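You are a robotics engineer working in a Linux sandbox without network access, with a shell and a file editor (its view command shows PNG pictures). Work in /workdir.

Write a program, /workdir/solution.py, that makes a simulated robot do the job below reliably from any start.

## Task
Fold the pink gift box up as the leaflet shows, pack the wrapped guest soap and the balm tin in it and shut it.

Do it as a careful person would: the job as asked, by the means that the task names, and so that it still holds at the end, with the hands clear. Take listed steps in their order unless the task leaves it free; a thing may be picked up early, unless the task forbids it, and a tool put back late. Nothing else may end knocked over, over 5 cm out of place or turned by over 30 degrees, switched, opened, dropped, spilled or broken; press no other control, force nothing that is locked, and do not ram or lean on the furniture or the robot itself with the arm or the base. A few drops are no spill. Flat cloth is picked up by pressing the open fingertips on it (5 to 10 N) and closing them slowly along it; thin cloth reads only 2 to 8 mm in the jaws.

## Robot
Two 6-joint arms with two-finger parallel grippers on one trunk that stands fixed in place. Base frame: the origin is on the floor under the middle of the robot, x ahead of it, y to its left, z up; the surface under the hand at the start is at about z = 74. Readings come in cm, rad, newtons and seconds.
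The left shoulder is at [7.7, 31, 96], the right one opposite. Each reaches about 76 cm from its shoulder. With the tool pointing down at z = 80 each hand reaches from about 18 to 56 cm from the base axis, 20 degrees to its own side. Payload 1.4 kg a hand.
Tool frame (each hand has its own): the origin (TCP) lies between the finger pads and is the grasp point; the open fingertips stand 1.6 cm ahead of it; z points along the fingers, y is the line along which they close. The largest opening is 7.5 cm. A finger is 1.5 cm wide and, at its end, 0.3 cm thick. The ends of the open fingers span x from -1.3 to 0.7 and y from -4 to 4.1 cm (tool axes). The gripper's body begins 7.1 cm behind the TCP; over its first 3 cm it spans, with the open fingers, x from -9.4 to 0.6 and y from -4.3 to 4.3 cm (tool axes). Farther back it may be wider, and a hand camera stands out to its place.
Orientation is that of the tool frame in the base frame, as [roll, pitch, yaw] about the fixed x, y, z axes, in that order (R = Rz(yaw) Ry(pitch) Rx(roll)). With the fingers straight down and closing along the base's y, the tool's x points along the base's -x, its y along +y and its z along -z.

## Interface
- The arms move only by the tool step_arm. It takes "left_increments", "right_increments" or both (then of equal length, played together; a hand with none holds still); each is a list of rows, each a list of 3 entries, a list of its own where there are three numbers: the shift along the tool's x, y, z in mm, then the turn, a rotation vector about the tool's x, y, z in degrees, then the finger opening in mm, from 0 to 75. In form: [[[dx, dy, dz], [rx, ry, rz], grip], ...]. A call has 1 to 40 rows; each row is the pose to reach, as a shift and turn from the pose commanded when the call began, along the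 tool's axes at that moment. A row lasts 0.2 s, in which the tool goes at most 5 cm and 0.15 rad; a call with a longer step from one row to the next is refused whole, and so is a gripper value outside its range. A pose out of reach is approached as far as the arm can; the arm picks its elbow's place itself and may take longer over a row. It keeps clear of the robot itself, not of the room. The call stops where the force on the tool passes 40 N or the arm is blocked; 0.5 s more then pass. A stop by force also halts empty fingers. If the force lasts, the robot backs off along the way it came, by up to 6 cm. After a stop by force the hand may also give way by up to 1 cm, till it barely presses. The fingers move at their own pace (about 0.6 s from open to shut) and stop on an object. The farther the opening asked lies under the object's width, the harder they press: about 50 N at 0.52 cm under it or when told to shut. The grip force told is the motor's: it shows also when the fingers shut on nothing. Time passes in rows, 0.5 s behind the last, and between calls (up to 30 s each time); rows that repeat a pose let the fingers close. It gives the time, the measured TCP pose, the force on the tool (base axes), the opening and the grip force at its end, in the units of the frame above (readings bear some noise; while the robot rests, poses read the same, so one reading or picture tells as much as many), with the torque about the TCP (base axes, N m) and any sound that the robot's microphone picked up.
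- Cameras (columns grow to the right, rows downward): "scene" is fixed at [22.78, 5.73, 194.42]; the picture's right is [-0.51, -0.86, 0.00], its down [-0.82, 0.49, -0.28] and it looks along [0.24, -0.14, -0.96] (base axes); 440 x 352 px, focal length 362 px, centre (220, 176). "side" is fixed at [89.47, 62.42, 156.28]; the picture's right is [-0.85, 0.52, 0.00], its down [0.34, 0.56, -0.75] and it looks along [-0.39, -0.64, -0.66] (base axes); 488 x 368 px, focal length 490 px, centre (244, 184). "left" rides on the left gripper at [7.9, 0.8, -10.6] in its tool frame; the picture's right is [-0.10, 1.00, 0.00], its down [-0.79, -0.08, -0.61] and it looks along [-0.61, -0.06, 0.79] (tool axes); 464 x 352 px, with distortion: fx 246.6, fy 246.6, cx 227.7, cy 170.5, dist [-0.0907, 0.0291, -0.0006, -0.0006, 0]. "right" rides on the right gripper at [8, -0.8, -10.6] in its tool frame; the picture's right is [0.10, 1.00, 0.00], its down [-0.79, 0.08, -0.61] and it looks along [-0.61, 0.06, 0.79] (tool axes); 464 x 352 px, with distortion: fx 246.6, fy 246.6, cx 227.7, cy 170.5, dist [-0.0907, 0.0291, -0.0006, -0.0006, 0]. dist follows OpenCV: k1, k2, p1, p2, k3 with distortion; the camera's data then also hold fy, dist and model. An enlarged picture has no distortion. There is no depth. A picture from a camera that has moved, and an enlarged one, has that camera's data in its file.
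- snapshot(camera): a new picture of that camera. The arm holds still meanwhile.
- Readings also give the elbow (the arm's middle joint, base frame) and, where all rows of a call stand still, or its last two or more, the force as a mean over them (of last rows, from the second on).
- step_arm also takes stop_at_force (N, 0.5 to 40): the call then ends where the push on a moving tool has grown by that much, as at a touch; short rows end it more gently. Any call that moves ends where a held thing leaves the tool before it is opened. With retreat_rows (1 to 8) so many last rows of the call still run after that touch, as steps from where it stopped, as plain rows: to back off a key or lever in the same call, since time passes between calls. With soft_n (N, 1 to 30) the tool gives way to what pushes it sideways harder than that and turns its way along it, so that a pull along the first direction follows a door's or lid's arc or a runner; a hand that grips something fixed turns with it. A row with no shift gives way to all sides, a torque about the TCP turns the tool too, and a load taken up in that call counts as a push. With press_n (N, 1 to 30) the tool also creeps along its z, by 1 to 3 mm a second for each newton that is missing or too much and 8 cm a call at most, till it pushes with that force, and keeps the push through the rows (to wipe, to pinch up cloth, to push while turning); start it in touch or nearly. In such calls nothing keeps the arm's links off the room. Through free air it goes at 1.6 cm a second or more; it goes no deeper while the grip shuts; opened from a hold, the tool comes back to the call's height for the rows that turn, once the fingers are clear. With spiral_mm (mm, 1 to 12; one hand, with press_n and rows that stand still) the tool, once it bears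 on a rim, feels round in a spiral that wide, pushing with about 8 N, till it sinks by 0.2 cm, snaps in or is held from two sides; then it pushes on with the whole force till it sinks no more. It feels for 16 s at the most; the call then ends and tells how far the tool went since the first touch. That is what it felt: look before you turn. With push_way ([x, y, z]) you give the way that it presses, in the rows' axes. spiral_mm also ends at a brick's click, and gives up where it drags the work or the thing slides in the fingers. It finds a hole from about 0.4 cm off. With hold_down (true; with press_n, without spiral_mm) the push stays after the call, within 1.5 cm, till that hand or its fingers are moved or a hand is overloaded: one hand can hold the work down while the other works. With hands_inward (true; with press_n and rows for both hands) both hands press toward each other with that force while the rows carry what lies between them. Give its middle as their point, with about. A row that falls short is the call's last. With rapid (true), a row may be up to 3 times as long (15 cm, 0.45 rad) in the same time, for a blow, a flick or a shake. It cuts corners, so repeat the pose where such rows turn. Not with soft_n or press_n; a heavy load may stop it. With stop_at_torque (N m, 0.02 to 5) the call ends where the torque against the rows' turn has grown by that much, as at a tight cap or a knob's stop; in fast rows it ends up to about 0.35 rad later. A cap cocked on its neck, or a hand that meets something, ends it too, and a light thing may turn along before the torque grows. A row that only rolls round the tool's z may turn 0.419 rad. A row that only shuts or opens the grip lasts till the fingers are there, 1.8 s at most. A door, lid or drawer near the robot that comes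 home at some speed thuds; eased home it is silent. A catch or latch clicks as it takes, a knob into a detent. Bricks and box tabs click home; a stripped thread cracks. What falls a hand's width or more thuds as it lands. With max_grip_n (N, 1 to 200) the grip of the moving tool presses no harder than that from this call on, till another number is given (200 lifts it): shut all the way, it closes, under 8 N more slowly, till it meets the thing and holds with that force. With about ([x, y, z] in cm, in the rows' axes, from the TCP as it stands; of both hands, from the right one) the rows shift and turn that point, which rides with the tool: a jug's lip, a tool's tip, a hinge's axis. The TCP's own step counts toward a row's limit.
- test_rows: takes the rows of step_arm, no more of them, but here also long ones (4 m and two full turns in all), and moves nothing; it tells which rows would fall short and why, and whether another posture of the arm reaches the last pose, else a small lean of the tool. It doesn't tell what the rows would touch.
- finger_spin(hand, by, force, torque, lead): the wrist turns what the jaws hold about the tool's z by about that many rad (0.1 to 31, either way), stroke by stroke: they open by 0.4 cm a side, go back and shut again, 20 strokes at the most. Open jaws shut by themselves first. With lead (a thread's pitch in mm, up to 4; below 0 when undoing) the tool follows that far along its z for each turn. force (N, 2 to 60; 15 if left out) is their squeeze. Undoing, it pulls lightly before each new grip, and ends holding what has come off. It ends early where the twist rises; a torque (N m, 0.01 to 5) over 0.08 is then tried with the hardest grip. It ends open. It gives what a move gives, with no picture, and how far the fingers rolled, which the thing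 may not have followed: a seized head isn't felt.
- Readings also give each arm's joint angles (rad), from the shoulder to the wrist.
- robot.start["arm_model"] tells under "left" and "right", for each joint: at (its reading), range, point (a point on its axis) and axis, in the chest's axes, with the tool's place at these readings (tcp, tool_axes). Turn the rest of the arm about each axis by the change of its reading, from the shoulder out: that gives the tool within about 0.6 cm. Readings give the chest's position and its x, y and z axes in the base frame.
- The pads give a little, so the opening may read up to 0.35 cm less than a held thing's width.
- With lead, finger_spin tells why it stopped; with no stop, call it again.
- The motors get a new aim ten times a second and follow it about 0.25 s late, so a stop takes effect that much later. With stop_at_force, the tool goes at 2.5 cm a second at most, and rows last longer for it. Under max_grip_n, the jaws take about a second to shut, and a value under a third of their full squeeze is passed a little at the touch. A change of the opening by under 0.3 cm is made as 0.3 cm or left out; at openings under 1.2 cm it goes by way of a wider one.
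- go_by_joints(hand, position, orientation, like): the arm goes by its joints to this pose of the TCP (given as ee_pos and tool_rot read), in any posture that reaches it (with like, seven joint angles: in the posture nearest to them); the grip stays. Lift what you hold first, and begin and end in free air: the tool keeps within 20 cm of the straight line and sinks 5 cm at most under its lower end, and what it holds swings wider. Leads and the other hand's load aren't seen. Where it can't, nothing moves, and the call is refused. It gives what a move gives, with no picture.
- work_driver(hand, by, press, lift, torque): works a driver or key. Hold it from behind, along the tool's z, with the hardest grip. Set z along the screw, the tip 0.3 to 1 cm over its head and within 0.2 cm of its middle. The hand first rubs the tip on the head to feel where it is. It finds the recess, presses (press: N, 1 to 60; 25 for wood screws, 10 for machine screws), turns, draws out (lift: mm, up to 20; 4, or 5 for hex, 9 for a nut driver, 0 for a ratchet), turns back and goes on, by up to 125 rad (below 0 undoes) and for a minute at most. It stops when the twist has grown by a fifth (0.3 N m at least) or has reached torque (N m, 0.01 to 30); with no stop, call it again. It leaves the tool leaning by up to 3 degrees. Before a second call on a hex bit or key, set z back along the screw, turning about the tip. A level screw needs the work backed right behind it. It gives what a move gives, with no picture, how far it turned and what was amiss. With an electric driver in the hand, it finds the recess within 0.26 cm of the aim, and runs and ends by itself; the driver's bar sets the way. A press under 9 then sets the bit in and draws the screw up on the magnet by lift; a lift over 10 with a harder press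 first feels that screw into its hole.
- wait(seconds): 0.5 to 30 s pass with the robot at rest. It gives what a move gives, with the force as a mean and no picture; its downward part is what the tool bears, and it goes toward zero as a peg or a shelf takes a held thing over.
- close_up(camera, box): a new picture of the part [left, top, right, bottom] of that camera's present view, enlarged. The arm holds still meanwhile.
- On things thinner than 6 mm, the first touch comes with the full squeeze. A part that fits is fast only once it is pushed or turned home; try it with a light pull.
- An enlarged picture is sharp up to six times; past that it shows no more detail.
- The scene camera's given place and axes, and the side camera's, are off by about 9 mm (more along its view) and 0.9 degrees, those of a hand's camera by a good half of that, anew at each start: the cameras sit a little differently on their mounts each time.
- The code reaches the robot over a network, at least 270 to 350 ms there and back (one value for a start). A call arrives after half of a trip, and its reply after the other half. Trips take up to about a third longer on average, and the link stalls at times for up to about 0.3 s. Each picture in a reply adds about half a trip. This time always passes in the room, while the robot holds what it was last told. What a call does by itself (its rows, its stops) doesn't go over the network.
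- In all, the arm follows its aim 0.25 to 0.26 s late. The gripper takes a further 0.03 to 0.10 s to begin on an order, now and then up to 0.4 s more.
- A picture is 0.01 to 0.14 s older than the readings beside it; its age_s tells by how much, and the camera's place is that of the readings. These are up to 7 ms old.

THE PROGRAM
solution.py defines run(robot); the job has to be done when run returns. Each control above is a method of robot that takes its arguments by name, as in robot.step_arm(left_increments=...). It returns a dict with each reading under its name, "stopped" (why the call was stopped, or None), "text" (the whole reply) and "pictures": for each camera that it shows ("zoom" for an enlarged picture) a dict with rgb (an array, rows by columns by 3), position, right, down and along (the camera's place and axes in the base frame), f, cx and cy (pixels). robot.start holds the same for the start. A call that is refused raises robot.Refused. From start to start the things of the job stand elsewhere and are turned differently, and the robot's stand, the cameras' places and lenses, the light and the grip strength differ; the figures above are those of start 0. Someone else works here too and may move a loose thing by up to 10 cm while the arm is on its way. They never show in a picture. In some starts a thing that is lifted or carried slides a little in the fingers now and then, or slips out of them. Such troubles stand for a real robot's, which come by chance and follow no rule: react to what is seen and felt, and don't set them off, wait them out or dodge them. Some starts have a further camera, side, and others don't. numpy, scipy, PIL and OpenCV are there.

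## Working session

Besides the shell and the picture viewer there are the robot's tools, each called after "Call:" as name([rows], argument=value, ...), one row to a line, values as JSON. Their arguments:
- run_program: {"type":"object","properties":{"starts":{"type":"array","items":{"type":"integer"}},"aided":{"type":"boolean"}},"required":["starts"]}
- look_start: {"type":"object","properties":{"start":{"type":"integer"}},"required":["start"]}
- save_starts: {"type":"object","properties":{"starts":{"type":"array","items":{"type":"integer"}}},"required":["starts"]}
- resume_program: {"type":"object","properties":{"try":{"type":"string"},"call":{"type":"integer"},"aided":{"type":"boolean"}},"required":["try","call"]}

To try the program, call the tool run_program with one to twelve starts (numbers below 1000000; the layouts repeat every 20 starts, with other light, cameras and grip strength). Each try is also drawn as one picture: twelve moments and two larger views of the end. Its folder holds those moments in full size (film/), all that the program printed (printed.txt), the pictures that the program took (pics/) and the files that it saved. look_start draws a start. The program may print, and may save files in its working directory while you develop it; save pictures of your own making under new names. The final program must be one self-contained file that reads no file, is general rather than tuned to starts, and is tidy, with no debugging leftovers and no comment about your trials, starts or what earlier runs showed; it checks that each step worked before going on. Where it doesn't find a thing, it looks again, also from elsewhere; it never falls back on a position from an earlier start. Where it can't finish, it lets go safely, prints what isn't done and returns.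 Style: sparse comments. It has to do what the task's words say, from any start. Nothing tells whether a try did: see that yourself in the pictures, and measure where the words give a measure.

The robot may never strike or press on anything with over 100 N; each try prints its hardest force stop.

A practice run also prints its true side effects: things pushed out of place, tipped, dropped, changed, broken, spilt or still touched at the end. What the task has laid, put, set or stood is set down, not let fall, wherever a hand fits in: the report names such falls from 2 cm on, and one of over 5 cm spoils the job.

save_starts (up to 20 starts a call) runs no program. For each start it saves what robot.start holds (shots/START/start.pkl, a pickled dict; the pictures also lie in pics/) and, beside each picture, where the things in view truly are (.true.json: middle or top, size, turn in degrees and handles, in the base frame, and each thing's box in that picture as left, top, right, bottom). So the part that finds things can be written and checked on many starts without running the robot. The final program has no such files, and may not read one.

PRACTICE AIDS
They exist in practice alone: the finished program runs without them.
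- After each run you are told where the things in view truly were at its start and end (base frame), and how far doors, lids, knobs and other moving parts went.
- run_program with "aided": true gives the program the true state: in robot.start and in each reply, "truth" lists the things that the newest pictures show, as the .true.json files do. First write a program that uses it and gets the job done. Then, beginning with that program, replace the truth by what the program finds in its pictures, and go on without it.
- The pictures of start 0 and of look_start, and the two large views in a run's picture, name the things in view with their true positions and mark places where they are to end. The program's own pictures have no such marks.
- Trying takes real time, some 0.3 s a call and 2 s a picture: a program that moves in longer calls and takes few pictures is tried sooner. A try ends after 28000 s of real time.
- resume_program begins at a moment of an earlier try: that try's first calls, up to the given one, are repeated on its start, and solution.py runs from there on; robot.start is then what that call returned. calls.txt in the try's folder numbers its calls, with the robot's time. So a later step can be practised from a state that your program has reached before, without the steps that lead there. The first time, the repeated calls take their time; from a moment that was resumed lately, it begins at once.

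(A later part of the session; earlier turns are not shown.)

```bash
cd /workdir; sed -n 1,215p src/60_moves.py
```

```text
# ---------------------------------------------------------------- the moves that fold a crease

MOMENT = {'front': 29, 'back': 29, 'lid': 26, 'tuck': 25, 'ear': 11, 'wing': 17, 'outer': 20, 'top': 18, 'inner': 18}
UPRIGHT = 89.3


def moment(name):
    """The moment in N cm that keeps a crease folding."""
    return MOMENT[name.split()[-1].rstrip('LR')]


def rest_after(angle):
    """Where a crease comes to rest that has been folded this far."""
    return np.interp(angle, (15, 26, 45, 110, 126, 142, 153, 180), (0, 6, 18, 53, 63, 79, 92, 120))


def on_panel(state, name, u, v):
    """Axes on a panel's outer face, with z pointing through the card."""
    return panel_frames(state)[NAMES.index(name)] @ shift(u, v, -CARD / 2)


def poke(state, name, uv, force=0.0, off=0.0, down=0.0):
    """A way that puts the shut fingertips on a panel's outer face, or so far off it; down bends the push downward."""
    T = on_panel(state, name, *uv)
    point, push = apply(T, (0, 0, -0.3 - off)), T[:3, 2] - down * UP
    return Way(any_turn(point), [state], 0, [(force * push / (push @ T[:3, 2]), point)])


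def reloading(now, angle):
    """The share of the full moment that it takes to bring a crease from its rest to this angle."""
    return min(1, 0.1 + (angle - now) / (15 + 0.75 * abs(now)))


def push_ways(state, name, top, course):
    """Pushes a standing flap so far and lets it come back.

    The course's rows give for an angle the spot to push on, the sway of the panel that bears the flap and the push's rise."""
    parent, pivot, axis, _ = PANELS[name]
    now, rest, course = state[name], rest_after(top), np.transpose(course)

    def way(angle, load=0.0, off=0.0):
        u, v, sway, rise = (np.interp(angle, course[0], values) for values in course[1:])
        lever = abs(axis[0] * (v - pivot[1]) - axis[1] * (u - pivot[0]))
        folds = {**state, name: angle, parent: state[parent] + load * sway}
        way = poke(folds, name, (u, side_of(name) * v), load * moment(name) / lever, off, -rise)
        if parent == 'back':
            way.states += [{**folds, 'lid': state['lid'] + 2 * (wall - folds[parent])} for wall in (state[parent], 93)]
        return way

    angles = [a for a in (0, 25, 50, 75, 100, 120, 140, 158) if now + 5 < a < top - 10] + [top]
    ways = [way(now, off=1.2), way(now)] + [way(a, reloading(now, a)) for a in angles]
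    return ways + [way(rest + t * (top - rest), t) for t in (0.6, 0.25, 0)] + [way(rest, off=1.5)]


def ear_ways(state, name):
    if 'front' in name:
        return push_ways(state, name, 163, [(0, -8.2, 12.6, 0, 0.2), (100, -8.2, 12.3, 0, 0)])
    sway = min(10, 91 - state['back'])
    return push_ways(state, name, 175, [(60, 8.6, 12.5, sway, 0.35), (90, 8.4, 12.3, sway - 2, 0), (140, 7.7, 12.3, -5, 0)])


def wing_ways(state, name):
    return push_ways(state, name, 174, [(50, 17.8, 11.8, 4, 0), (174, 17.5, 11.9, -6, 0)])


def twist_ways(state, name):
    """Pinches a wing from above and turns it part of the way; a push on it would bend the lid instead."""
    def way(angle, grip=0.0, off=0.0):
        folds = {**state, name: angle}
        T = on_panel(folds, name, 18.7 + off, 11.5 * side_of(name)) @ shift(z=CARD / 2)
        poses = [T @ pose(ry(-90) @ rz(90) @ ry(lean) @ rz(spin)) for lean in range(-60, 61, 10) for spin in (0, 180)]
        return Way(poses, [folds if grip else {**folds, name: -90}], grip, turn=0)

    now = state[name]
    ways = [way(now, 3.2, 4.5), way(now, 3.2)] + [way(a) for a in (20, 45, 65, 85, 104, 78, 52) if a > now + 5]
    return ways + [way(52, 2.4), way(52, 2.4, 4.5)]


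def wall_ways(state, name, v):
    """Pushes a raised wall over, presses it nearly flat on the floor and lets it come back."""
    now, back = state[name], name == 'back'

    def way(angle, torque=0.0, off=0.0):
        lever = np.interp(angle, (100, 130), (6.3, 7.2) if back else (4.8, 5.9))
        return poke({**state, name: angle}, name, ((5.65 + lever) * (1 if back else -1), v), torque / lever, off,
                    np.interp(angle, (125, 141), (0, 0.8)))

    over = [way(now, off=1.2), way(now)]
    over += [way(a, 0.9 * reloading(now, a) * moment(name)) for a in (60, 75, 90, 105, 118, 130) if a > now + 5]
    flat = [way(150, 100), way(156, 140), way(158, 165), way(150, 70)] if back else [way(148, 80), way(150, 100), way(146, 55)]
    return over + [way(141, 55)], flat + [way(138, 20), way(120, 9), way(100, 2), way(88), way(88, off=1.5)]


EDGES = {'front': ('front', (-12.45, 0), 180, 6.8, {}),
         'back': ('tuck', (29.4, 0), 0, 23.75, {'lid': 11, 'tuck': 4}),
         'outerL': ('innerL', (0, 23), 90, 14.2, {'topL': 7, 'innerL': 6}),
         'outerR': ('innerR', (0, -23), -90, 14.2, {'topR': 7, 'innerR': 6})}


def raise_ways(state, name, v, slant, top=100.0):
    """Gets a finger under the edge of a flap that lies on the table, lifts the flap and lets it come back."""
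    panel, uv, outward, lever, give = EDGES[name]
    uv, weight, state = np.add(uv, (0, v)), moment(name) / lever, {**state, **dict.fromkeys(give, 0.0)}
    level = (on_panel({**state, name: 0}, panel, *uv) @ pose(rz(outward)))[:3, :3]

    def way(angle, out, tilts, inward=0.0, up=0.0, leans=(0,), rise=0.0):
        load, grip = max(0, up / weight), np.interp(angle, (20, 45), (7.2, 3.2))
        folds = {**state, name: angle, **{key: load * a for key, a in give.items()}}
        E = on_panel(folds, panel, *uv) @ pose(rz(outward))
        point = apply(E, (out, 0, 0.05)) + rise * UP
        turns = [(flip, lean, tilt) for flip in (-1, 1) for lean in leans for tilt in np.atleast_1d(tilts)]
        poses = [pose(level @ rx(lean) @ ry(tilt) @ rz(90 * flip) @ DOWN, point) @ shift(y=flip * grip / 2)
                 for flip, lean, tilt in turns]
        return Way(poses, [{**folds, name: angle + 4 if angle > 10 else -5}], grip,
                   [(E[:3, :3] @ (-inward, 0, up), point)], 20, [0.001 * (abs(lean) - tilt) for _, lean, tilt in turns])

    free, some, steep = range(-40, 41, 10), (-10, 0, 10), (55,) if name == 'front' else (46, 54)
    grab = 3.0 + 0.85 * weight
    seat = [way(0, 1.5, slant), way(0, 1.5, slant, 0, -2.5), way(0, 1, slant, 2, -2.5), way(0, -0.3, slant, grab, -2.5)]
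    if state[name] > 10:
        ways = [way(0, 2.5, steep, leans=some, rise=2)] + [way(0, out, steep, push, -1.5, some) for out, push in ((2, 0), (-0.4, 2.5))]
    else:
        ways = [way(0, 1.5, slant, rise=2), *seat, way(0, -0.4, 22, grab, -2), way(0, -0.4, 40, grab, -2), way(0, -0.2, 40, 0, -1),
                way(0, 1.5, 36, rise=0.4), way(0, 1.5, 20, rise=0.4), *seat]
        ways += [way(0, -0.4, tilts, grab, -2, some) for tilts in (22, 38, steep)]
    ways += [way(4, -1.2, steep, grab + 0.4 * weight, weight / 2, some)]
    rest = rest_after(top)
    for a in np.arange(20, top + 1, 20):
        ways.append(way(a, -1.8, steep if a < 30 else (38, 46, 54), 0.7 * weight * max(0, 1.3 - a / 60), weight, free))
    ways += [way((top + rest) / 2, -1.8, (38, 46, 54), 0, weight / 2, free),
             way(rest - 3, -1.8, (30, 38, 46, 54), leans=free), way(rest - 3, 1.5, (30, 38, 46, 54), leans=free)]
    ways[-1].states = ways[-2].states = [{**state, name: rest}]
    return ways


def bearing(state, spot):
    """The way to press on a spot: on top of a wall it leans inward, lest the box tip."""
    return box_axes(state)[:3, :3] @ (0, -0.0028 * spot[1] * spot[2], -1)


def hold_way(states, spots, force):
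    """Presses the box down at one of the spots; on top of a wall the hand leans away from the lid."""
    B, (_, v, height) = box_axes(states[0]), spots[0]
    poses = np.concatenate([any_turn(apply(B, spot)) for spot in spots])
    if height > 1:
        poses = poses[abs(np.sign(v) * poses[:, :3, 2] @ B[:3, 1] + 0.62) < 0.16]
        states = states + [{**state, 'wingL': 80, 'wingR': 80} for state in states if state['lid'] < 40]
    return Way(poses, states, 0, [(force * bearing(states[0], spots[0]), None)])


def floor_spots(us, vs):
    return cuboid(us, vs, (CARD,))


def drag_ways(states, uv, press=4.0):
    """Slides the flat blank through these places with a fingertip pressed on it."""
    points = [apply(box_axes(state), (*uv, CARD)) for state in states]

    def way(i, rise=0.0, force=0 * UP):
        poses = any_turn(points[i] + rise * UP)[STEEP]
        digging = np.maximum(0, poses[:, :2, 2] @ force[:2])
        return Way(poses, [states[i]], 0, [(force, None)], 12, digging + 0.2 * poses[:, 2, 2])

    ways = [way(0, 2), way(0), way(0, 0, -press * UP)]
    ways += [way(i, 0, press * (0.55 * d / (norm(d) + 0.1) - UP)) for i, d in enumerate(np.diff(points, axis=0), 1)]
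    return ways + [way(-1), way(-1, 3)]


def wall_grips(state, v, depth=2.0):
    """Hand poses that pinch the front wall from above."""
    T = on_panel(state, 'front', -12.45 + depth, v) @ shift(z=CARD / 2)
    return np.array([T @ pose(ry(90) @ rz(90) @ ry(lean) @ rz(spin)) for lean in range(-45, 46, 15) for spin in (0, 180)])


def off_wall(state):
    """The shift that draws the fingers up off the front wall."""
    return shift(*-3.6 * on_panel(state, 'front', 0, 0)[:3, 0])


def pinch_way(states, vs, force):
    """Holds the box down by its front wall and keeps that upright."""
    poses = np.concatenate([wall_grips({**states[0], 'front': UPRIGHT}, v, 2.5) for v in vs])
    return Way(poses, [{**state, 'front': UPRIGHT} for state in states], 2.5, [(-force * UP, None)])


def upright_ways(state, k):
    """Stands the back wall up by a push on the wing."""
    now = state['back']
    angles = [(now, 1.5), *((a, 0) for a in np.linspace(now, 99, 4)), (93, 0), (87, 0), (87, 1.5)]
    return [poke({**state, 'back': a}, 'wing' + SIDES[k], (18.0, 10.0 * k), 0, off) for a, off in angles]


def roll_ways(state, k):
    """Rolls a raised side over its ears: one finger turns the inner wall down, the other backs the outer wall."""
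    outer, top, inner = (name + SIDES[k] for name in ('outer', 'top', 'inner'))
    B = box_axes(state) @ pose(rz(90 * k))
    level, crease = B[:3, :3], apply(B, (8.82, 0, 0))

    def way(wall, fold, load=0.0, off=0.0):
        tilt = min(62, np.interp(fold, (10, 45, 70, 95, 115, 135, 150), (62, 55, 40, 25, 12, 4, 0)) + 90 - wall)
        folds = {**state, outer: wall, top: min(90, 0.8 * fold), inner: fold - min(90, 0.8 * fold)}
        T = on_panel(folds, inner, -0.8, k * np.interp(fold, (0, 90), (19.6, 20.6)))
        point, force, inward = apply(T, (0, 0, -off)), load * T[:3, 2], on_panel(folds, outer, 0, 0)[:3, 2]
        grip = min(7.0, ((point - crease) @ inward + 0.2 + off) / cos(tilt + wall - 90))
        grip = grip if fold > 30 else np.interp(wall, (45, 90), (1, 6.5))
        backing = max(0, 26 + np.cross(point - crease, force) @ level[:, 1]) / 6.5 * (fold > 60 and load > 0)
        poses = [pose(level @ ry(tilt) @ rx(lean) @ rz(90 * flip) @ DOWN, point) @ shift(y=-flip * grip / 2)
                 for flip in (-1, 1) for lean in k * np.arange(-40, 1, 8)]
        return Way(poses, [folds if fold < 30 else {**state, outer: 0, top: 0, inner: 0}], grip,
                   [(force, point), (backing * inward, crease + 6.5 * np.cross(level[:, 1], inward))], 25)

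    now, begun = state[outer], state[top] + state[inner]
    ways = [way(now, begun, 0, 1.8), way(now, begun), way((now + 90) / 2, begun + 1, 1), way(90, begun + 7, 2.5)]
    ways += [way(90, fold, 4.2) for fold in (45, 70, 95, 115, 135, 150, 162) if fold > begun + 15]
    return ways + [astride(state, k)]
```

```bash
cd /workdir; awk '{printf "%s:%s:%s  ", $1,$2,substr($4,1,2)} NR%12==0{print ""}' runs/097_start217/calls.txt | sed -n '12,45p'; ls runs/097_start217/pics | wc -l; ls runs/097_start217/pics | tail -5; ls runs/097_start217/film; cat src/50_rig.py | sed -n 1,135p
```

```text
133:312.0:st  134:315.2:st  135:318.0:st  136:320.9:st  137:324.8:st  138:328.8:st  139:330.4:st  140:333.4:st  141:333.7:cl  142:341.0:st  143:344.9:st  144:346.2:st  
145:346.5:cl  146:347.0:sn  147:347.5:sn  148:362.7:st  149:364.2:st  150:364.5:cl  151:367.9:st  152:368.2:cl  153:376.3:st  154:379.3:st  155:380.6:st  156:382.2:st  
157:383.9:st  158:385.3:st  159:386.7:st  160:388.2:st  161:389.4:st  162:391.4:st  163:392.8:st  164:395.4:st  165:402.7:st  166:404.4:st  167:410.8:st  168:413.8:st  
169:415.3:st  170:417.1:st  171:418.8:st  172:420.2:st  173:422.2:st  174:423.9:st  175:425.3:st  176:433.3:st  177:434.5:st  178:436.0:st  179:437.2:st  180:439.2:st  
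181:440.7:st  182:442.1:st  183:443.7:st  184:445.0:st  185:446.2:st  186:446.6:cl  187:451.6:st  188:452.9:st  189:454.1:st  190:461.2:st  191:461.5:cl  192:462.0:sn  
193:462.5:sn  194:497.3:st  195:500.3:st  196:501.6:st  197:509.6:st  198:512.7:st  199:513.9:st  200:515.2:st  201:515.5:cl  202:524.7:st  203:526.1:st  204:526.4:cl  
205:535.1:st  206:542.4:st  207:542.7:cl  208:543.2:sn  209:543.7:sn  210:570.2:st  211:571.7:st  212:575.3:st  213:577.4:st  214:578.6:st  215:578.9:cl  216:584.8:st  
217:585.1:cl  218:589.3:st  219:590.6:st  220:595.2:st  221:595.6:cl  222:596.1:sn  223:596.6:sn  224:613.9:st  225:617.0:st  226:617.3:cl  227:620.9:st  228:621.2:cl  
229:625.2:st  230:627.3:st  231:628.5:st  232:630.0:st  233:631.2:st  234:632.2:st  235:633.6:st  236:635.0:st  237:636.5:st  238:638.1:st  239:639.3:st  240:640.8:st  
241:642.2:st  242:643.4:st  243:644.5:st  244:645.7:st  245:647.4:st  246:648.8:st  247:650.2:st  248:652.0:st  249:660.9:st  250:662.3:st  251:663.9:st  252:665.6:st  
253:667.6:st  254:669.3:st  255:673.5:st  256:673.8:cl  257:677.2:st  258:680.7:st  259:681.9:st  260:683.2:st  261:683.5:cl  262:684.0:sn  263:684.5:sn  264:718.9:st  
265:720.9:st  266:722.2:st  267:730.3:st  268:733.3:st  269:734.5:st  270:734.9:cl  271:743.5:st  272:743.9:cl  273:749.1:st  274:755.0:st  275:755.3:cl  276:755.8:sn  
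277:756.3:sn  278:787.4:st  279:789.0:st  280:792.0:st  281:793.3:st  282:794.5:st  283:794.9:cl  284:796.8:st  285:798.3:st  286:799.9:st  287:804.3:st  288:804.6:cl  
289:806.7:st  290:810.7:st  291:811.9:st  292:812.3:cl  293:812.8:sn  294:813.3:sn  295:843.8:st  296:845.2:st  297:846.4:st  298:855.0:st  299:857.0:st  300:857.4:cl  
301:864.8:st  302:865.1:cl  303:873.0:st  304:874.2:st  305:875.5:st  306:881.4:st  307:881.8:cl  308:882.2:sn  309:882.7:sn  310:910.1:st  311:912.2:st  312:916.4:st  
313:919.4:st  314:919.7:cl  315:925.1:st  316:925.5:cl  317:930.3:st  318:935.9:st  319:936.3:cl  320:936.8:sn  321:937.3:sn  322:974.3:st  323:977.3:st  324:977.6:cl  
325:981.2:st  326:981.6:cl  327:985.6:st  328:987.6:st  329:989.0:st  330:990.3:st  331:991.3:st  332:992.4:st  333:995.0:st  334:996.6:st  335:998.3:st  336:1002.5:st  
337:1003.6:st  338:1007.6:st  339:1007.9:cl  340:1011.8:st  341:1013.0:st  342:1020.8:st  343:1022.1:st  344:1022.4:cl  345:1022.9:sn  346:1023.4:sn  347:1058.6:st  348:1060.6:st  
349:1061.9:st  350:1070.3:st  351:1073.4:st  352:1073.7:cl  353:1080.7:st  354:1081.1:cl  355:1087.9:st  356:1089.2:st  357:1098.5:st  358:1100.1:st  359:1100.5:cl  360:1101.0:sn  
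361:1101.5:sn  362:1117.1:st  363:1120.2:st  364:1120.5:cl  365:1124.2:st  366:1124.5:cl  367:1128.4:st  368:1130.5:st  369:1131.9:st  370:1133.1:st  371:1134.2:st  372:1135.4:st  
373:1137.0:st  374:1138.4:st  375:1139.8:st  376:1141.1:st  377:1142.6:st  378:1144.0:st  379:1145.3:st  380:1146.3:st  381:1147.6:st  382:1149.2:st  383:1150.7:st  384:1152.3:st  
385:1153.5:st  386:1154.8:st  387:1156.5:st  388:1165.4:st  389:1168.0:st  390:1169.6:st  391:1171.3:st  392:1173.3:st  393:1175.0:st  394:1179.0:st  395:1179.3:cl  396:1182.7:st  
397:1186.2:st  398:1187.4:st  399:1188.7:st  400:1189.0:cl  401:1189.5:sn  402:1190.0:sn  403:1208.5:st  404:1211.5:st  405:1211.8:cl  406:1215.4:st  407:1215.8:cl  408:1219.4:st  
409:1221.4:st  410:1222.9:st  411:1224.0:st  412:1226.1:st  413:1227.7:st  414:1229.3:st  415:1232.4:st  416:1234.0:st  417:1238.0:st  418:1238.4:cl  419:1246.3:st  420:1249.4:st  
421:1250.6:st  422:1250.9:cl  423:1251.4:sn  424:1251.9:sn  425:1285.7:st  426:1287.8:st  427:1289.0:st  428:1297.7:st  429:1300.8:st  430:1301.1:cl  431:1307.5:st  432:1307.9:cl  
433:1312.4:st  434:1313.6:st  435:1320.7:st  436:1321.0:cl  437:1321.5:sn  438:1322.0:sn  439:1341.6:st  440:1344.6:st  441:1344.9:cl  442:1348.5:st  443:1348.9:cl  444:1352.5:st  
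445:1354.5:st  446:1356.0:st  447:1357.8:st  448:1360.5:st  449:1362.1:st  450:1363.7:st  451:1366.6:st  452:1368.2:st  453:1372.4:st  454:1372.7:cl  455:1380.9:st  456:1382.1:st  
457:1385.4:st  458:1386.7:st  459:1387.0:cl  460:1387.5:sn  461:1388.0:sn  462:1423.9:st  463:1427.0:st  464:1427.3:cl  465:1430.9:st  466:1431.2:cl  467:1435.0:st  468:1437.1:st  
469:1438.5:st  470:1439.7:st  471:1441.7:st  472:1443.3:st  473:1445.0:st  474:1447.6:st  475:1449.3:st  476:1453.5:st  477:1453.8:cl  478:1462.0:st  479:1463.2:st  480:1466.5:st  
481:1466.8:cl  482:1467.3:sn  483:1467.8:sn  484:1474.4:st  485:1475.6:st  486:1480.1:st  487:1481.3:st  284
532_zoom.png
533_right.json
533_right.png
534_left.json
534_left.png
00_0s.png
01_27s.png
02_73s.png
03_123s.png
04_186s.png
05_286s.png
06_403s.png
07_614s.png
08_910s.png
09_1117s.png
10_1312s.png
11_1481s.png
# ---------------------------------------------------------------- moving, looking and calibrating

def hand_points(width):
    parts = hand_hulls(width)
    return np.concatenate([np.unique((p[:, None] + p[None]).reshape(-1, 3) / 2, axis=0) for p in parts])


HAND = hand_points(7.5)


def beam_gap(poses):
    """The room between hands at these poses and the beam or what stands on it."""
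    points = np.einsum('...ij,nj->...ni', poses[..., :3, :3], HAND) + poses[..., None, :3, 3]
    points[..., 1] = abs(points[..., 1])
    return np.min([norm(np.maximum(0, np.maximum(block.min(0) - points, points - block.max(0))), axis=-1).min(-1)
                   for block in (BEAM, SHOULDER, MAST)], 0)


def row_count(A, B, pace, turn):
    way = twist(inv(A) @ B)
    return max(norm(way[:3]) / pace, np.degrees(norm(way[3:])) / turn)


def lowest(T):
    return apply(T, HAND)[:, 2].min() - TABLE


class Rig:
    """Moves the arms and takes pictures, allowing for the errors of arms and cameras."""

    def __init__(self, robot):
        self.robot = robot
        self.left, self.right = self.arms = Arm(robot.start, 'left'), Arm(robot.start, 'right')
        scene = robot.start['pictures']['scene']
        self.scene_picture, self.scene_pose = scene, camera_pose(scene)
        self.heard = self.stopped = ''

    def other(self, arm):
        return self.right if arm is self.left else self.left

    def play(self, rows, free=False, **options):
        """Runs a row of steps with each arm; False if the motion was cut short."""
        orders = {arm: [(arm.aim, arm.step.grip)] for arm in rows}
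        for i in range(max(len(steps) for steps in rows.values())):
            steps = {arm: r[min(i, len(r) - 1)] for arm, r in rows.items()}
            ends = {arm: (orders[arm][-1][0], arm.order(step)) for arm, step in steps.items()}
            count = int(max(row_count(*e, 4.7, 8.2) for e in ends.values())) + 1
            for arm, step in steps.items():
                orders[arm] += [(blend(*ends[arm], (n + 1) / count), step.grip) for n in range(count)]
                arm.step = step
        for first in range(1, len(orders[arm]), 40):
            arguments = dict(options)
            for arm, all_rows in orders.items():
                part = all_rows[first:first + 40]
                ways = [(twist(inv(arm.aim) @ T), grip) for T, grip in part]
                arguments[arm.name + '_increments'] = [
                    [(10 * w[:3]).tolist(), np.degrees(w[3:]).tolist(), float(np.clip(10 * grip, 0, 75))]
                    for w, grip in ways]
                arm.aim = part[-1][0]
            reply = self.robot.step_arm(**arguments)
            self.heard, self.stopped = self.heard + reply['text'], reply['stopped'] or ''
            for arm in self.arms:
                arm.note(reply)
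            if reply['stopped'] or 'out of reach' in reply['text']:
                for arm in orders:
                    arm.forget_aim()
                return False
        for arm in orders if free else ():
            arm.aim = blend(arm.aim, arm.read, 0.6)
        return True

    def move(self, paths, pace=2.0, turn=6.0, hold=1, **options):
        """Takes each hand through its steps on straight lines, in time with the other hand."""
        rows = {arm: [arm.step] for arm in paths}
        for i in range(max(len(path) for path in paths.values())):
            legs = {}
            for arm, path in paths.items():
                a, b = rows[arm][-1], path[min(i, len(path) - 1)]
                legs[arm] = a, Step(b.pose, a.grip if b.grip is None else b.grip, b.force, b.torque)
            count = int(max(max(row_count(a.pose, b.pose, pace, turn), norm(a.force - b.force) / 2.5)
                            for a, b in legs.values())) + 1
            for arm, (a, b) in legs.items():
                rows[arm] += [a.toward(b, (n + 1) / count) for n in range(count)]
        return self.play({arm: r[1:] + r[-1:] * hold for arm, r in rows.items()}, **options)

    def route(self, arm, goal, clear):
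        """Poses that lead through the air to the goal, with the hand that high over the table on the way."""
        def raised(T, height):
            best = T
            for rise in np.arange(1, height - lowest(T) + 1):
                for back in range(12):
                    inward = (arm.shoulder - T[:3, 3]) * (1, 1, 0)
                    higher = shift(*(inward / norm(inward) * back + (0, 0, rise))) @ T
                    if arm.joints(higher)[1] > 0.02:
                        best = higher
                        break
            return best

        start = arm.step.pose
        for height in np.arange(clear, 36, 3):
            a, b = raised(start, height), raised(goal, height)
            qa, qb = arm.joints(a)[0], arm.joints(b)[0]
            across = [arm.chain(qa + t * (qb - qa))[0] @ TIP for t in np.linspace(0, 1, 9)[1:-1]]
            ends = min(beam_gap(start), beam_gap(goal), 2.5)
            if beam_gap(np.array(across)).min() >= ends and min(map(lowest, across)) > clear - 2:
                break
        return [a, *across, b, goal]

    def travel(self, goals, clear=10.0):
        """Brings each hand to its step by way of the given height."""
        for _ in range(2):
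            rows = {}
            for arm, goal in goals.items():
                poses = [arm.step.pose, *self.route(arm, goal.pose, clear)]
                time = np.cumsum([0] + [row_count(A, B, 3.8, 7) + 1e-6 for A, B in zip(poses, poses[1:])])
                marks = np.interp(np.linspace(0, time[-1], int(time[-1]) + 2)[1:-1], time, np.arange(len(time)))
                rows[arm] = [Step(blend(poses[int(m)], poses[int(m) + 1], m % 1), goal.grip if m > 1 else arm.step.grip)
                             for m in marks] + [goal] * 3
            if self.play(rows, free=True):
                return
        raise Trouble('an arm could not get where it was sent')

    def look(self, arm):
        view = View(self.robot.snapshot(camera=arm.name)['pictures'][arm.name], arm.camera())
        view.hide(arm.hulls(own_view=True) + self.other(arm).hulls() + [BEAM])
        return view

    def look_down(self, centre=None, size=50.0):
        """A view from the scene camera, enlarged to that size around a point."""
        if centre is None:
            picture = self.robot.snapshot(camera='scene')['pictures']['scene']
        else:
            whole = View(self.scene_picture, self.scene_pose)
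            frame = np.array([whole.w, whole.h])
            half = frame / 2 * min(1, whole.f * size / whole.depth(centre) / whole.h)
```

View /workdir/runs/097_start217/film.png

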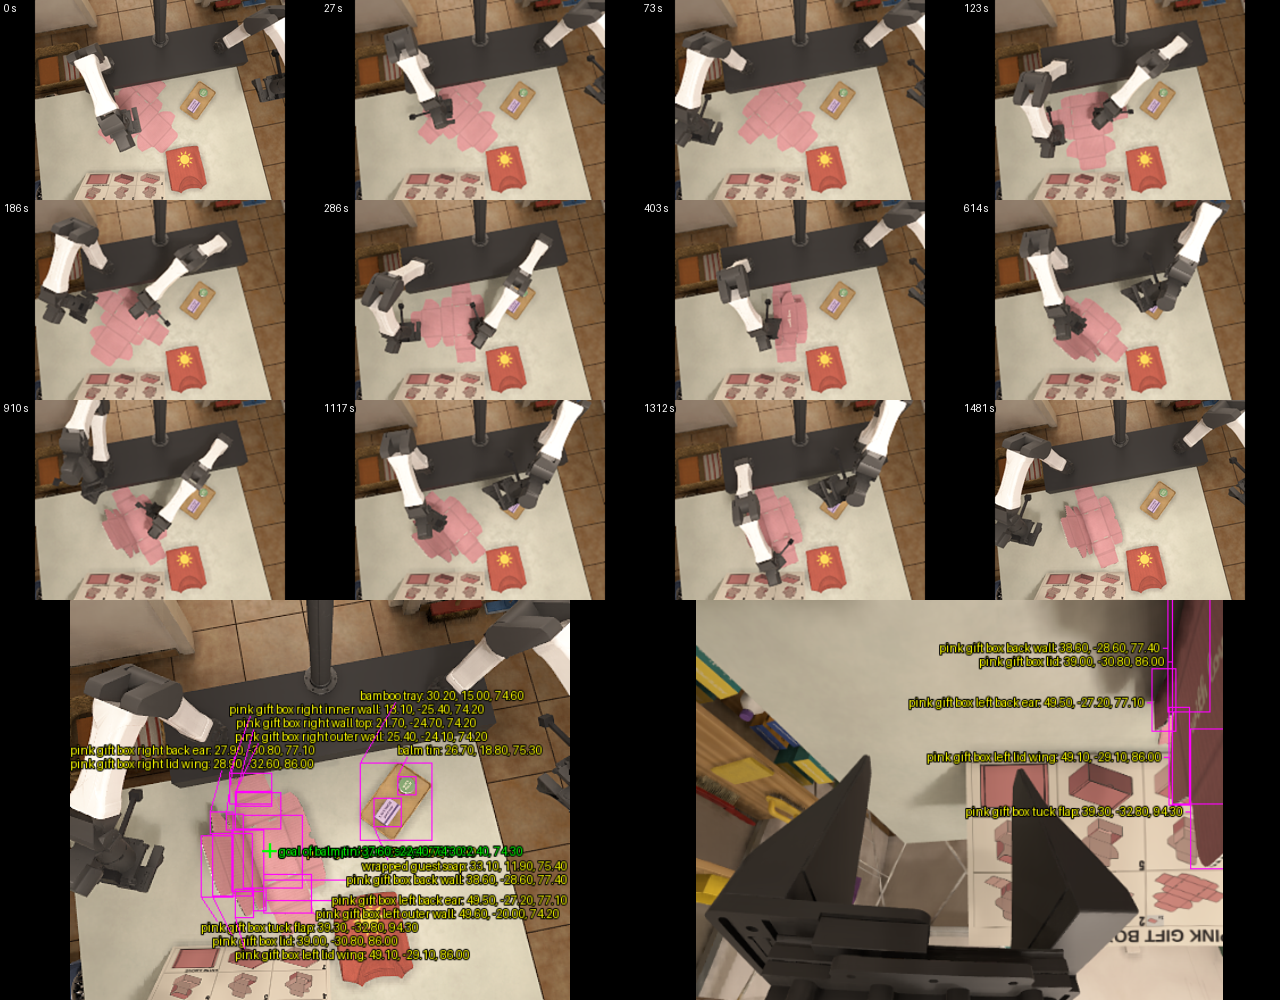

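```bash
cd /workdir; cat > solution.py <<'E'
def run(robot):
    print(robot.start['stopped'])
    print(robot.start['text'])
    for c in 'scene', 'left', 'right':
        robot.snapshot(camera=c)
E
```

```text
(no output)
```

Call:
resume_program(try="097_start217", call=414, aided=true)

```text
start 217: the program ran to its end; ended at 1231 s after 3 calls; force stops 1, the hardest at 40 N; side effects: none; picture: runs/099_start217/film.png
truly, at the start (base frame, cm): pink gift box middle [27.7, -22.4, 74.1], turned -54.0 degrees; wrapped guest soap middle [33.1, 11.9, 75.4], turned 133.0 degrees; pink gift box inside top [28.0, -22.2, 74.3], turned -54.0 degrees; balm tin middle [26.7, 18.8, 75.3], turned 133.0 degrees; pink gift box back wall middle [35.0, -17.1, 74.1], turned to -0.0 degrees (shut 90.0, open 0.0); pink gift box right back ear middle [41.4, -26.1, 74.1], turned to 0.0 degrees (shut 90.0, open 0.0); pink gift box right outer wall middle [34.9, -32.3, 74.1], turned to -0.0 degrees (shut 90.0, open 0.0); pink gift box front wall middle [20.4, -27.7, 74.1], turned to 0.0 degrees (shut 90.0, open 0.0); pink gift box right wall top middle [37.1, -35.3, 74.1], turned to 0.0 degrees (shut 90.0, open 0.0); pink gift box lid middle [42.2, -11.8, 74.1], turned to -0.0 degrees (shut 90.0, open 0.0); pink gift box right front ear middle [27.0, -36.5, 74.1], turned to -0.0 degrees (shut 90.0, open 0.0); pink gift box left back ear middle [28.4, -8.3, 74.1], turned to 0.0 degrees (shut 90.0, open 0.0); pink gift box right lid wing middle [48.2, -20.1, 74.1], turned to 0.0 degrees (shut 90.0, open 0.0); pink gift box left outer wall middle [20.5, -12.5, 74.1], turned to -0.0 degrees (shut 90.0, open 0.0); pink gift box right inner wall middle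 [39.3, -38.3, 74.1], turned to 0.0 degrees (shut 90.0, open 0.0); pink gift box left front ear middle [14.0, -18.7, 74.1], turned to -0.0 degrees (shut 90.0, open 0.0)
truly, at the end (base frame, cm): pink gift box middle [38.8, -25.2, 74.1], turned -150.0 degrees; wrapped guest soap middle [33.1, 11.9, 75.4], turned 133.0 degrees; pink gift box inside top [39.0, -25.5, 74.3], turned -150.0 degrees; balm tin middle [26.7, 18.8, 75.3], turned 133.0 degrees; pink gift box front wall middle [34.4, -17.4, 75.0], turned to 14.7 degrees (shut 90.0, open 0.0); pink gift box right outer wall middle [28.1, -31.2, 74.2], turned to 0.1 degrees (shut 90.0, open 0.0); pink gift box back wall middle [42.1, -31.0, 77.4], turned to 71.2 degrees (shut 90.0, open 0.0); pink gift box right back ear middle [32.8, -36.8, 77.1], turned to -11.0 degrees (shut 90.0, open 0.0); pink gift box left front ear middle [44.0, -12.1, 75.0], turned to 0.0 degrees (shut 90.0, open 0.0); pink gift box right front ear middle [24.9, -22.9, 75.0], turned to -0.1 degrees (shut 90.0, open 0.0); pink gift box right wall top middle [24.9, -33.1, 74.2], turned to 0.2 degrees (shut 90.0, open 0.0); pink gift box right lid wing middle [34.5, -38.4, 85.9], turned to -1.3 degrees (shut 90.0, open 0.0); pink gift box lid middle [43.4, -33.3, 85.9], turned to 3.0 degrees (shut 90.0, open 0.0); pink gift box right inner wall middle [21.7, -34.9, 74.2], turned to -0.1 degrees (shut 90.0, open 0.0); pink gift box left back ear middle [51.9, -26.0, 77.1], turned to -11.5 degrees (shut 90.0, open 0.0); pink gift box left outer wall middle [49.4, -19.1, 74.2], turned to 0.0 degrees (shut 90.0, open 0.0)
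truly, parts that move: pink gift box back wall turns from 90 (shut) to 0 (open) degrees: -0 at the start, -0 to 150.1 on the way, 71.2 at the end; pink gift box right back ear turns from 90 (shut) to 0 (open) degrees: 0 at the start, -36.5 to 0.2 on the way, -11 at the end; pink gift box right outer wall turns from 90 (shut) to 0 (open) degrees: -0 at the start, -0 to 4.9 on the way, 0.1 at the end; pink gift box front wall turns from 90 (shut) to 0 (open) degrees: 0 at the start, 0 to 26.5 on the way, 14.7 at the end; pink gift box right wall top turns from 90 (shut) to 0 (open) degrees: 0 at the start, 0 to 0.3 on the way, 0.2 at the end; pink gift box lid turns from 90 (shut) to 0 (open) degrees: -0 at the start, -20.4 to 16.8 on the way, 3 at the end; pink gift box right front ear turns from 90 (shut) to 0 (open) degrees: -0 at the start, -0.1 to 0.1 on the way, -0.1 at the end; pink gift box left back ear turns from 90 (shut) to 0 (open) degrees: 0 at the start, -36.5 to 0.3 on the way, -11.5 at the end
None
clock: 1229.3
left_ee_pos: [32.45, -12.45, 81.82]
left_tool_rot: [-2.092, -0.138, -2.651]
left_wrist_force: [0.2, 0.9, 0.9]
left_mean force: [-0.13, 1.05, 1.1]
left_wrist_torque: [-0.02, 0.01, -0.04]
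left_width: 7.2
left_gripper_force: 0.0
left_joint angles: [0.836, 0.712, 0.0, 2.22, -0.822, 1.292, 1.567]
left_elbow: [18.9, 15.69, 115.99]
right_ee_pos: [34.7, -28.1, 78.61]
right_tool_rot: [2.871, 0.377, 1.878]
right_wrist_force: [0.6, 0.3, -1.3]
right_mean force: [0.49, -0.15, -1.14]
right_wrist_torque: [-0.02, -0.05, -0.04]
right_width: 0.0
right_gripper_force: 42.4
right_joint angles: [0.096, 0.155, 0.0, 2.571, 0.056, 1.866, 1.255]
right_elbow: [12.11, -29.39, 122.09]
left joints allow a turn about the tool's z of: [3.665, -0.349]
chest position: [-0.01, 0.0, 96.0]
chest axes: [[1.0, 0.0, 0.0], [0.0, 1.0, 0.0], [0.0, 0.0, 1.0]]
stops so far: 3, the hardest at 40 N
```

```bash
cd /workdir; cat solution.py
```

```text
def run(robot):
    print(robot.start['stopped'])
    print(robot.start['text'])
    for c in 'scene', 'left', 'right':
        robot.snapshot(camera=c)
```

Call:
resume_program(try="097_start217", call=410, aided=true)

```text
start 217: the program ran to its end; ended at 1224 s after 3 calls; force stops 0; side effects: gift box is still touched; picture: runs/100_start217/film.png
truly, at the start (base frame, cm): pink gift box middle [27.7, -22.4, 74.1], turned -54.0 degrees; wrapped guest soap middle [33.1, 11.9, 75.4], turned 133.0 degrees; pink gift box inside top [28.0, -22.2, 74.3], turned -54.0 degrees; balm tin middle [26.7, 18.8, 75.3], turned 133.0 degrees; pink gift box back wall middle [35.0, -17.1, 74.1], turned to -0.0 degrees (shut 90.0, open 0.0); pink gift box right back ear middle [41.4, -26.1, 74.1], turned to 0.0 degrees (shut 90.0, open 0.0); pink gift box right outer wall middle [34.9, -32.3, 74.1], turned to -0.0 degrees (shut 90.0, open 0.0); pink gift box front wall middle [20.4, -27.7, 74.1], turned to 0.0 degrees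 (shut 90.0, open 0.0); pink gift box right wall top middle [37.1, -35.3, 74.1], turned to 0.0 degrees (shut 90.0, open 0.0); pink gift box lid middle [42.2, -11.8, 74.1], turned to -0.0 degrees (shut 90.0, open 0.0); pink gift box right front ear middle [27.0, -36.5, 74.1], turned to -0.0 degrees (shut 90.0, open 0.0); pink gift box left back ear middle [28.4, -8.3, 74.1], turned to 0.0 degrees (shut 90.0, open 0.0); pink gift box right lid wing middle [48.2, -20.1, 74.1], turned to 0.0 degrees (shut 90.0, open 0.0); pink gift box left outer wall middle [20.5, -12.5, 74.1], turned to -0.0 degrees (shut 90.0, open 0.0); pink gift box right inner wall middle [39.3, -38.3, 74.1], turned to 0.0 degrees (shut 90.0, open 0.0); pink gift box left front ear middle [14.0, -18.7, 74.1], turned to -0.0 degrees (shut 90.0, open 0.0)
truly, at the end (base frame, cm): pink gift box middle [38.6, -25.2, 74.1], turned -150.0 degrees; wrapped guest soap middle [33.1, 11.9, 75.4], turned 133.0 degrees; pink gift box inside top [38.8, -25.5, 74.3], turned -150.0 degrees; balm tin middle [26.7, 18.8, 75.3], turned 133.0 degrees; pink gift box back wall middle [42.0, -31.0, 77.4], turned to 71.2 degrees (shut 90.0, open 0.0); pink gift box front wall middle [34.3, -17.4, 75.0], turned to 14.8 degrees (shut 90.0, open 0.0); pink gift box right outer wall middle [28.0, -31.2, 74.2], turned to 0.2 degrees (shut 90.0, open 0.0); pink gift box right back ear middle [32.6, -36.8, 77.1], turned to -11.0 degrees (shut 90.0, open 0.0); pink gift box left front ear middle [43.9, -12.1, 75.0], turned to 0.0 degrees (shut 90.0, open 0.0); pink gift box right wall top middle [24.7, -33.0, 74.2], turned to 0.2 degrees (shut 90.0, open 0.0); pink gift box right front ear middle [24.7, -22.9, 75.0], turned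 to -0.1 degrees (shut 90.0, open 0.0); pink gift box lid middle [43.3, -33.3, 85.9], turned to 3.0 degrees (shut 90.0, open 0.0); pink gift box right lid wing middle [34.4, -38.4, 85.8], turned to -1.3 degrees (shut 90.0, open 0.0); pink gift box left back ear middle [51.7, -26.0, 77.1], turned to -11.5 degrees (shut 90.0, open 0.0); pink gift box right inner wall middle [21.5, -34.9, 74.2], turned to -0.1 degrees (shut 90.0, open 0.0); pink gift box left outer wall middle [49.3, -19.1, 74.2], turned to 0.1 degrees (shut 90.0, open 0.0)
truly, parts that move: pink gift box back wall turns from 90 (shut) to 0 (open) degrees: -0 at the start, -0 to 150.1 on the way, 71.2 at the end; pink gift box right back ear turns from 90 (shut) to 0 (open) degrees: 0 at the start, -36.5 to 0.2 on the way, -11 at the end; pink gift box right outer wall turns from 90 (shut) to 0 (open) degrees: -0 at the start, -0 to 4.9 on the way, 0.2 at the end; pink gift box front wall turns from 90 (shut) to 0 (open) degrees: 0 at the start, 0 to 26.5 on the way, 14.8 at the end; pink gift box right wall top turns from 90 (shut) to 0 (open) degrees: 0 at the start, 0 to 0.3 on the way, 0.2 at the end; pink gift box lid turns from 90 (shut) to 0 (open) degrees: -0 at the start, -20.4 to 16.8 on the way, 3 at the end; pink gift box right front ear turns from 90 (shut) to 0 (open) degrees: -0 at the start, -0.1 to 0.1 on the way, -0.1 at the end; pink gift box left back ear turns from 90 (shut) to 0 (open) degrees: 0 at the start, -36.5 to 0.3 on the way, -11.5 at the end
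None
clock: 1222.9
left_ee_pos: [32.54, -12.43, 80.56]
left_tool_rot: [-2.089, -0.145, -2.66]
left_wrist_force: [-4.3, 9.6, 12.2]
left_wrist_torque: [0.66, 0.23, 0.04]
left_width: 7.18
left_gripper_force: 0.1
left_joint angles: [0.829, 0.764, 0.0, 2.206, -0.86, 1.274, 1.564]
left_elbow: [19.71, 14.99, 115.0]
right_ee_pos: [35.87, -28.43, 76.31]
right_tool_rot: [2.84, 0.382, 1.866]
right_wrist_force: [1.2, 0.7, 15.7]
right_wrist_torque: [-0.07, 0.12, 0.01]
right_width: 0.0
right_gripper_force: 42.3
right_joint angles: [0.077, 0.278, 0.0, 2.58, -0.11, 1.859, 1.237]
right_elbow: [15.21, -29.3, 121.39]
left joints allow a turn about the tool's z of: [3.665, -0.349]
right joints allow a turn about the tool's z of: [0.698, -3.491]
chest position: [-0.03, 0.03, 96.0]
chest axes: [[1.0, 0.0, 0.0003], [0.0, 1.0, -0.0003], [-0.0003, 0.0003, 1.0]]
stops so far: 2
```

```bash
cd /workdir; ls runs/100_start217 runs/100_start217/pics | tail -20; cat src/55_plan.py
```

```text
runs/100_start217:
calls.txt
film
film.png
pics
printed.txt
solution.py

runs/100_start217/pics:
459_scene.json
459_scene.png
460_left.json
460_left.png
461_right.json
461_right.png
# ---------------------------------------------------------------- choosing hand poses
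# Each kind of room is scored so that 1 is ample and 0 is none.

UP = np.array([0, 0, 1.0])
TURNS = np.array([rz(azimuth) @ ry(-tilt) @ rz(spin - azimuth) @ DOWN
                  for tilt, n in ((0, 1), (12, 6), (24, 12), (36, 16), (48, 20), (60, 24), (72, 24))
                  for azimuth in np.arange(n) * 360 / n for spin in range(0, 360, 18)])
STEEP = TURNS[:, 2, 2] < -cos(40)


def any_turn(point):
    poses = np.tile(shift(*point), (len(TURNS), 1, 1))
    poses[:, :3, :3] = TURNS
    return poses


def card_gap(points, state):
    columns = np.ascontiguousarray(points.reshape(-1, 3).T, np.float32)
    square = np.full(columns.shape[1], np.inf, np.float32)
    for T, (normals, limits) in zip(inv(panel_frames(state)), BOUNDS):
        planes = np.float32(np.r_[T[2:3], normals @ T[:2] - limits[:, None] * T[3]])
        beyond = planes[:, :3] @ columns + planes[:, 3:]
        square = np.minimum(square, beyond[0] ** 2 + beyond[1:].max(0).clip(0) ** 2)
    return np.sqrt(square).reshape(points.shape[:-1]) - CARD / 2


def block_gap(points, block):
    middle, half = block.mean(0), np.ptp(block, axis=0) / 2
    return np.sqrt(sum((abs(points[..., i] - middle[i]) - half[i]).clip(0) ** 2 for i in range(3)))


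def robot_room(arm, poses, grip, others):
    """The room that each pose leaves to the joints' limits, to the robot's trunk and to other things."""
    centres, radii = arm.balls(poses, grip)
    mirrored = np.concatenate([centres[:, :-4, :1], abs(centres[:, :-4, 1:2]), centres[:, :-4, 2:]], -1)
    trunk = np.min([block_gap(mirrored, block) for block in (TRUNK, SHOULDER, MAST)], 0) - radii[:-4]
    things = np.full(len(poses), 2.0)
    if others is not None:
        sizes = np.ceil(others[:, 3] / 0.5) * 0.5
        distance = np.min([cKDTree(others[sizes == size, :3]).query(centres, distance_upper_bound=size + 10)[0] - size
                           for size in np.unique(sizes)], 0)
        things = np.minimum(((distance - radii).min(1) - 0.5) / 2.5, 2)
    things = np.minimum(things, (arm.table.gap(centres) - radii).min(1) / 2)
    return np.array([arm.joints(poses)[1] / 0.25, (trunk.min(1) - 0.5) / 3, things])


def rooms(arm, poses, grip, states, others=None, spare=0.0, force=0 * UP):
    """As robot_room, and also the room to the card and the table."""
    room = robot_room(arm, arm.told(poses, force, 0 * UP), grip, others)
    if norm(force) > 1:
        room = np.minimum(room, robot_room(arm, poses, grip, others))
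        room[0] = np.minimum(room[0], (0.36 - arm.give(arm.joints(poses)[0], force, 0 * UP)[1]) / 0.1)
    centres, radii = arm.balls(poses, grip)
    hand = hand_balls(grip)
    behind = np.r_[-hand[:, 2], [20] * (len(radii) - len(hand))]
    gap = np.min([centres[..., 2] - TABLE] + [card_gap(centres, state) for state in states], 0) - radii
    card = (gap + 0.3 * (spare == 0)) / (np.clip(0.15 * behind, 0.2, 1.5) + spare)
    return np.r_[room, [card[:, (behind > 1.2) | (spare > 0)].min(1)]]


def strain(room):
    return np.exp(-3 * np.clip(room, -3, 1.3)).sum(0)


class Way:
    """A stage of a motion: the poses that would do, the box's states meanwhile, the opening and the pushes.

    The hand may turn so far from the stage before; with no turn it keeps its place in the list of poses."""

    def __init__(self, poses, states, grip=0.0, pushes=(), turn=28.0, extra=0.0):
        self.poses, self.states, self.grip, self.pushes, self.turn = np.array(poses), states, grip, pushes, turn
        self.force = sum((force for force, _ in pushes), 0 * UP)
        self.extra = extra + 0.01 * norm(np.cross(self.poses[:, :3, 2], self.force), axis=1)

    def step(self, T):
        step = Step(T, self.grip)
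        for force, point in self.pushes:
            step = step.push(force, T[:3, 3] if point is None else point)
        return step


def choose(arm, ways, others=None, count=None):
    """The steps through the ways that leave the most room, and those rooms; the others stay for so many ways."""
    stages = []
    for way in ways:
        room = arm.joints(way.poses)[1]
        keep = (room > 0.03) | (len(room) < 100) | (room == room.max())
        poses, spare = way.poses[keep], 0.6 * (not stages and len(ways) > 1)
        others = None if len(stages) == count else others
        room = rooms(arm, poses, way.grip, way.states, others, spare, way.force)
        total, link = strain(room) + way.extra[keep], None
        if stages:
            before, _, so_far, _ = stages[-1]
            trace = before[:, :3, :3].reshape(-1, 9) @ poses[:, :3, :3].reshape(-1, 9).T
            angle = np.degrees(np.arccos(np.clip((trace - 1) / 2, -1, 1)))
            sums = so_far[:, None] + 0.003 * angle + 0.1 * np.maximum(angle - way.turn, 0) ** 2
            if not way.turn:
                sums = so_far[:, None] + 1e6 * (1 - np.eye(len(poses)))
            total, link = total + sums.min(0), sums.argmin(0)
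        stages.append((poses, room, total, link))
    i, steps, report = np.argmin(total), [], []
    for way, (poses, room, _, link) in zip(ways[::-1], stages[::-1]):
        steps.insert(0, way.step(poses[i]))
        report.insert(0, room[:, i])
        i = None if link is None else link[i]
    return steps, np.array(report)


def varied(way, T):
    """The way with a pose turned a little about the fingertips in many ways."""
    poses = np.tile(T, (250, 1, 1))
    poses[1:, :3, :3] = rmat(np.random.default_rng(0).normal(0, 0.11, (249, 3))) @ T[:3, :3]
    return Way(poses, way.states, way.grip, way.pushes)


def swept(arm, steps):
    """The balls of an arm at all these steps, thinned out, with more room round its links."""
    balls = []
    for step in steps:
        centres, radii = arm.balls(np.array([step.pose, arm.told(step.pose, step.force, step.torque)]), step.grip)
        radii[-11:] += 1.5
        balls += [np.c_[c, radii] for c in centres]
    balls = np.concatenate(balls)
    return balls[np.unique(np.round(balls / (1.5, 1.5, 1.5, 0.7)), axis=0, return_index=True)[1]]


def crossings(paths, grip, state):
    """Whether the fingers pass through the card anywhere along each of these rows of poses."""
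    balls = hand_balls(grip)
    points, crossed = spread(paths, balls[balls[:, 2] > -6, :3]), np.zeros(len(paths), bool)
    for T, (normals, limits) in zip(panel_frames(state), BOUNDS):
        local = (points - T[:3, 3]) @ T[:3, :3]
        a, b = local[:, :-1], local[:, 1:]
        at = np.nonzero(a[..., 2] * b[..., 2] < 0)
        met = a[at] + (b[at] - a[at]) * (a[at][:, 2] / (a[at][:, 2] - b[at][:, 2]))[:, None]
        crossed[at[0][(met[:, :2] @ normals.T - limits).max(1) < 0.4]] = True
    return crossed


def way_out(arm, T, grip, state, others):
    """Poses that lead from T into open air on a few straight lines, with the most room."""
    best = [(0.0, [T])]
    for length in 2, 3, 5:
        if rooms(arm, best[0][1][-1][None], grip, [state], others, 4.0)[2:].min() > 0.9:
            break
        paths = []
        for _, (*_, end) in best:
            moves = np.r_[BALL[BALL[:, 2] >= 0], [-end[:3, 2]], 0.6 * BALL[BALL[:, 2] >= 0] - end[:3, 2]]
            moves *= length / norm(moves, axis=1)[:, None]
            shares = np.linspace(0, 1, 4)
            for turn in np.r_[[0 * UP], 0.05 * length * np.array([np.cross(UP, end[:3, 2])])]:
                paths += [[pose(R @ end[:3, :3], end[:3, 3] + t * move) for t, R in zip(shares, rmat(np.outer(shares, turn)))]
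                          for move in moves]
        paths = np.array(paths)
        room = rooms(arm, paths[:, 1:].reshape(-1, 4, 4), grip, [state], others, length / 3)
        cost = (strain(room) + 3 * (room[0] < 0.15) + 30 * np.clip(0.2 - room[3], 0, 0.5)).reshape(-1, 3) @ (1, 1, 2)
        cost += 20 * crossings(paths, grip, state) - 0.01 * (paths[:, -1, :3, 3] - T[:3, 3]) @ (UP - T[:3, 2])
        cost += np.repeat([cost for cost, _ in best], len(paths) // len(best))
        best = [(cost[i], best[i * len(best) // len(paths)][1] + [paths[i, -1]]) for i in np.argsort(cost)[:5]]
    return best[0][1]


def route(arm, start, goal, grip, state, others):
    """Poses that lead through the air from one step to another."""
    leave, arrive = (way_out(arm, step.pose, step.grip, state, others) for step in (start, goal))
    qa, qb = arm.joints(leave[-1])[0], arm.joints(arrive[-1])[0]
    t = np.linspace(0, 1, 17)[1:-1, None]
    random, bends, best = np.random.default_rng(0), np.zeros((1, 2, 6)), None
    for scatter in (0.5, 0.4, 0.25, 0.15, 0.1):
        qs = qa + t * (qb - qa) + bends[:, :1] * np.sin(np.pi * t) + bends[:, 1:] * np.sin(2 * np.pi * t)
        poses = arm.chain(np.clip(qs, arm.range[:, 0] + 0.15, arm.range[:, 1] - 0.15).reshape(-1, 6))[0] @ TIP
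        room = rooms(arm, poses, grip, [state], others, 1.5)
        room, poses = room.reshape(4, len(bends), -1), poses.reshape(len(bends), -1, 4, 4)
        room[0] *= 3
        room[3, crossings(poses, grip, state), 0] = -0.5
        i = np.argmin(strain(room).sum(1) + 0.2 * (bends ** 2).sum((1, 2)))
        best, least = poses[i], room[1:, i].min()
        if least > 0.75:
            break
        bends = bends[i] + scatter * random.normal(size=(40, 2, 6)) * (np.arange(40) > 0)[:, None, None] * [[1], [0.4]]
    if least < 0.2:
        raise Trouble('no free way was found for the %s arm' % arm.name)
    return leave, list(best), arrive[::-1]


def watch_step(arm, points, state, others, scene_eye, heading, slope=42):
    """A step from which the hand's camera sees the points, and that leaves the scene camera's view of them free."""
    centre = (points.min(0) + points.max(0)) / 2
    ideal = 15 + 1.25 * norm(points - centre, axis=1).max()
    eye = inv(TIP) @ arm.mount
    sight = eye[:3, :3] @ (0, -sin(14), cos(14))
    miss = np.degrees(np.arccos(np.clip(TURNS @ sight @ (rz(heading) @ ry(slope))[:, 0], -1, 1)))
    near, distances = np.argsort(miss)[:500], ideal * np.array([0.8, 1, 1.2])
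    poses = np.concatenate([any_turn(centre)[near] @ shift(*-(eye[:3, 3] + d * sight)) for d in distances])
    cost = np.tile((miss[near] / 35) ** 2, 3) + np.repeat([0.2, 0, 0.15], len(near))
    keep = np.argsort(cost + 10 * np.maximum(0, 0.2 - arm.joints(poses)[1]))[:300]
    poses, cost = poses[keep], cost[keep]
    centres, radii = arm.balls(poses, 7.5)
    rays = points[::1 + len(points) // 24] - scene_eye
    rays /= norm(rays, axis=1)[:, None]
    aside = np.sum((centres - scene_eye) ** 2, -1)[..., None] - ((centres - scene_eye) @ rays.T) ** 2
    hidden = (aside < (radii[:, None] + 1.5) ** 2).any(1).mean(1)
    return Step(poses[np.argmin(cost + 3 * hidden + 4 * strain(rooms(arm, poses, 7.5, [state], others, 4.0)))], 7.5)
```

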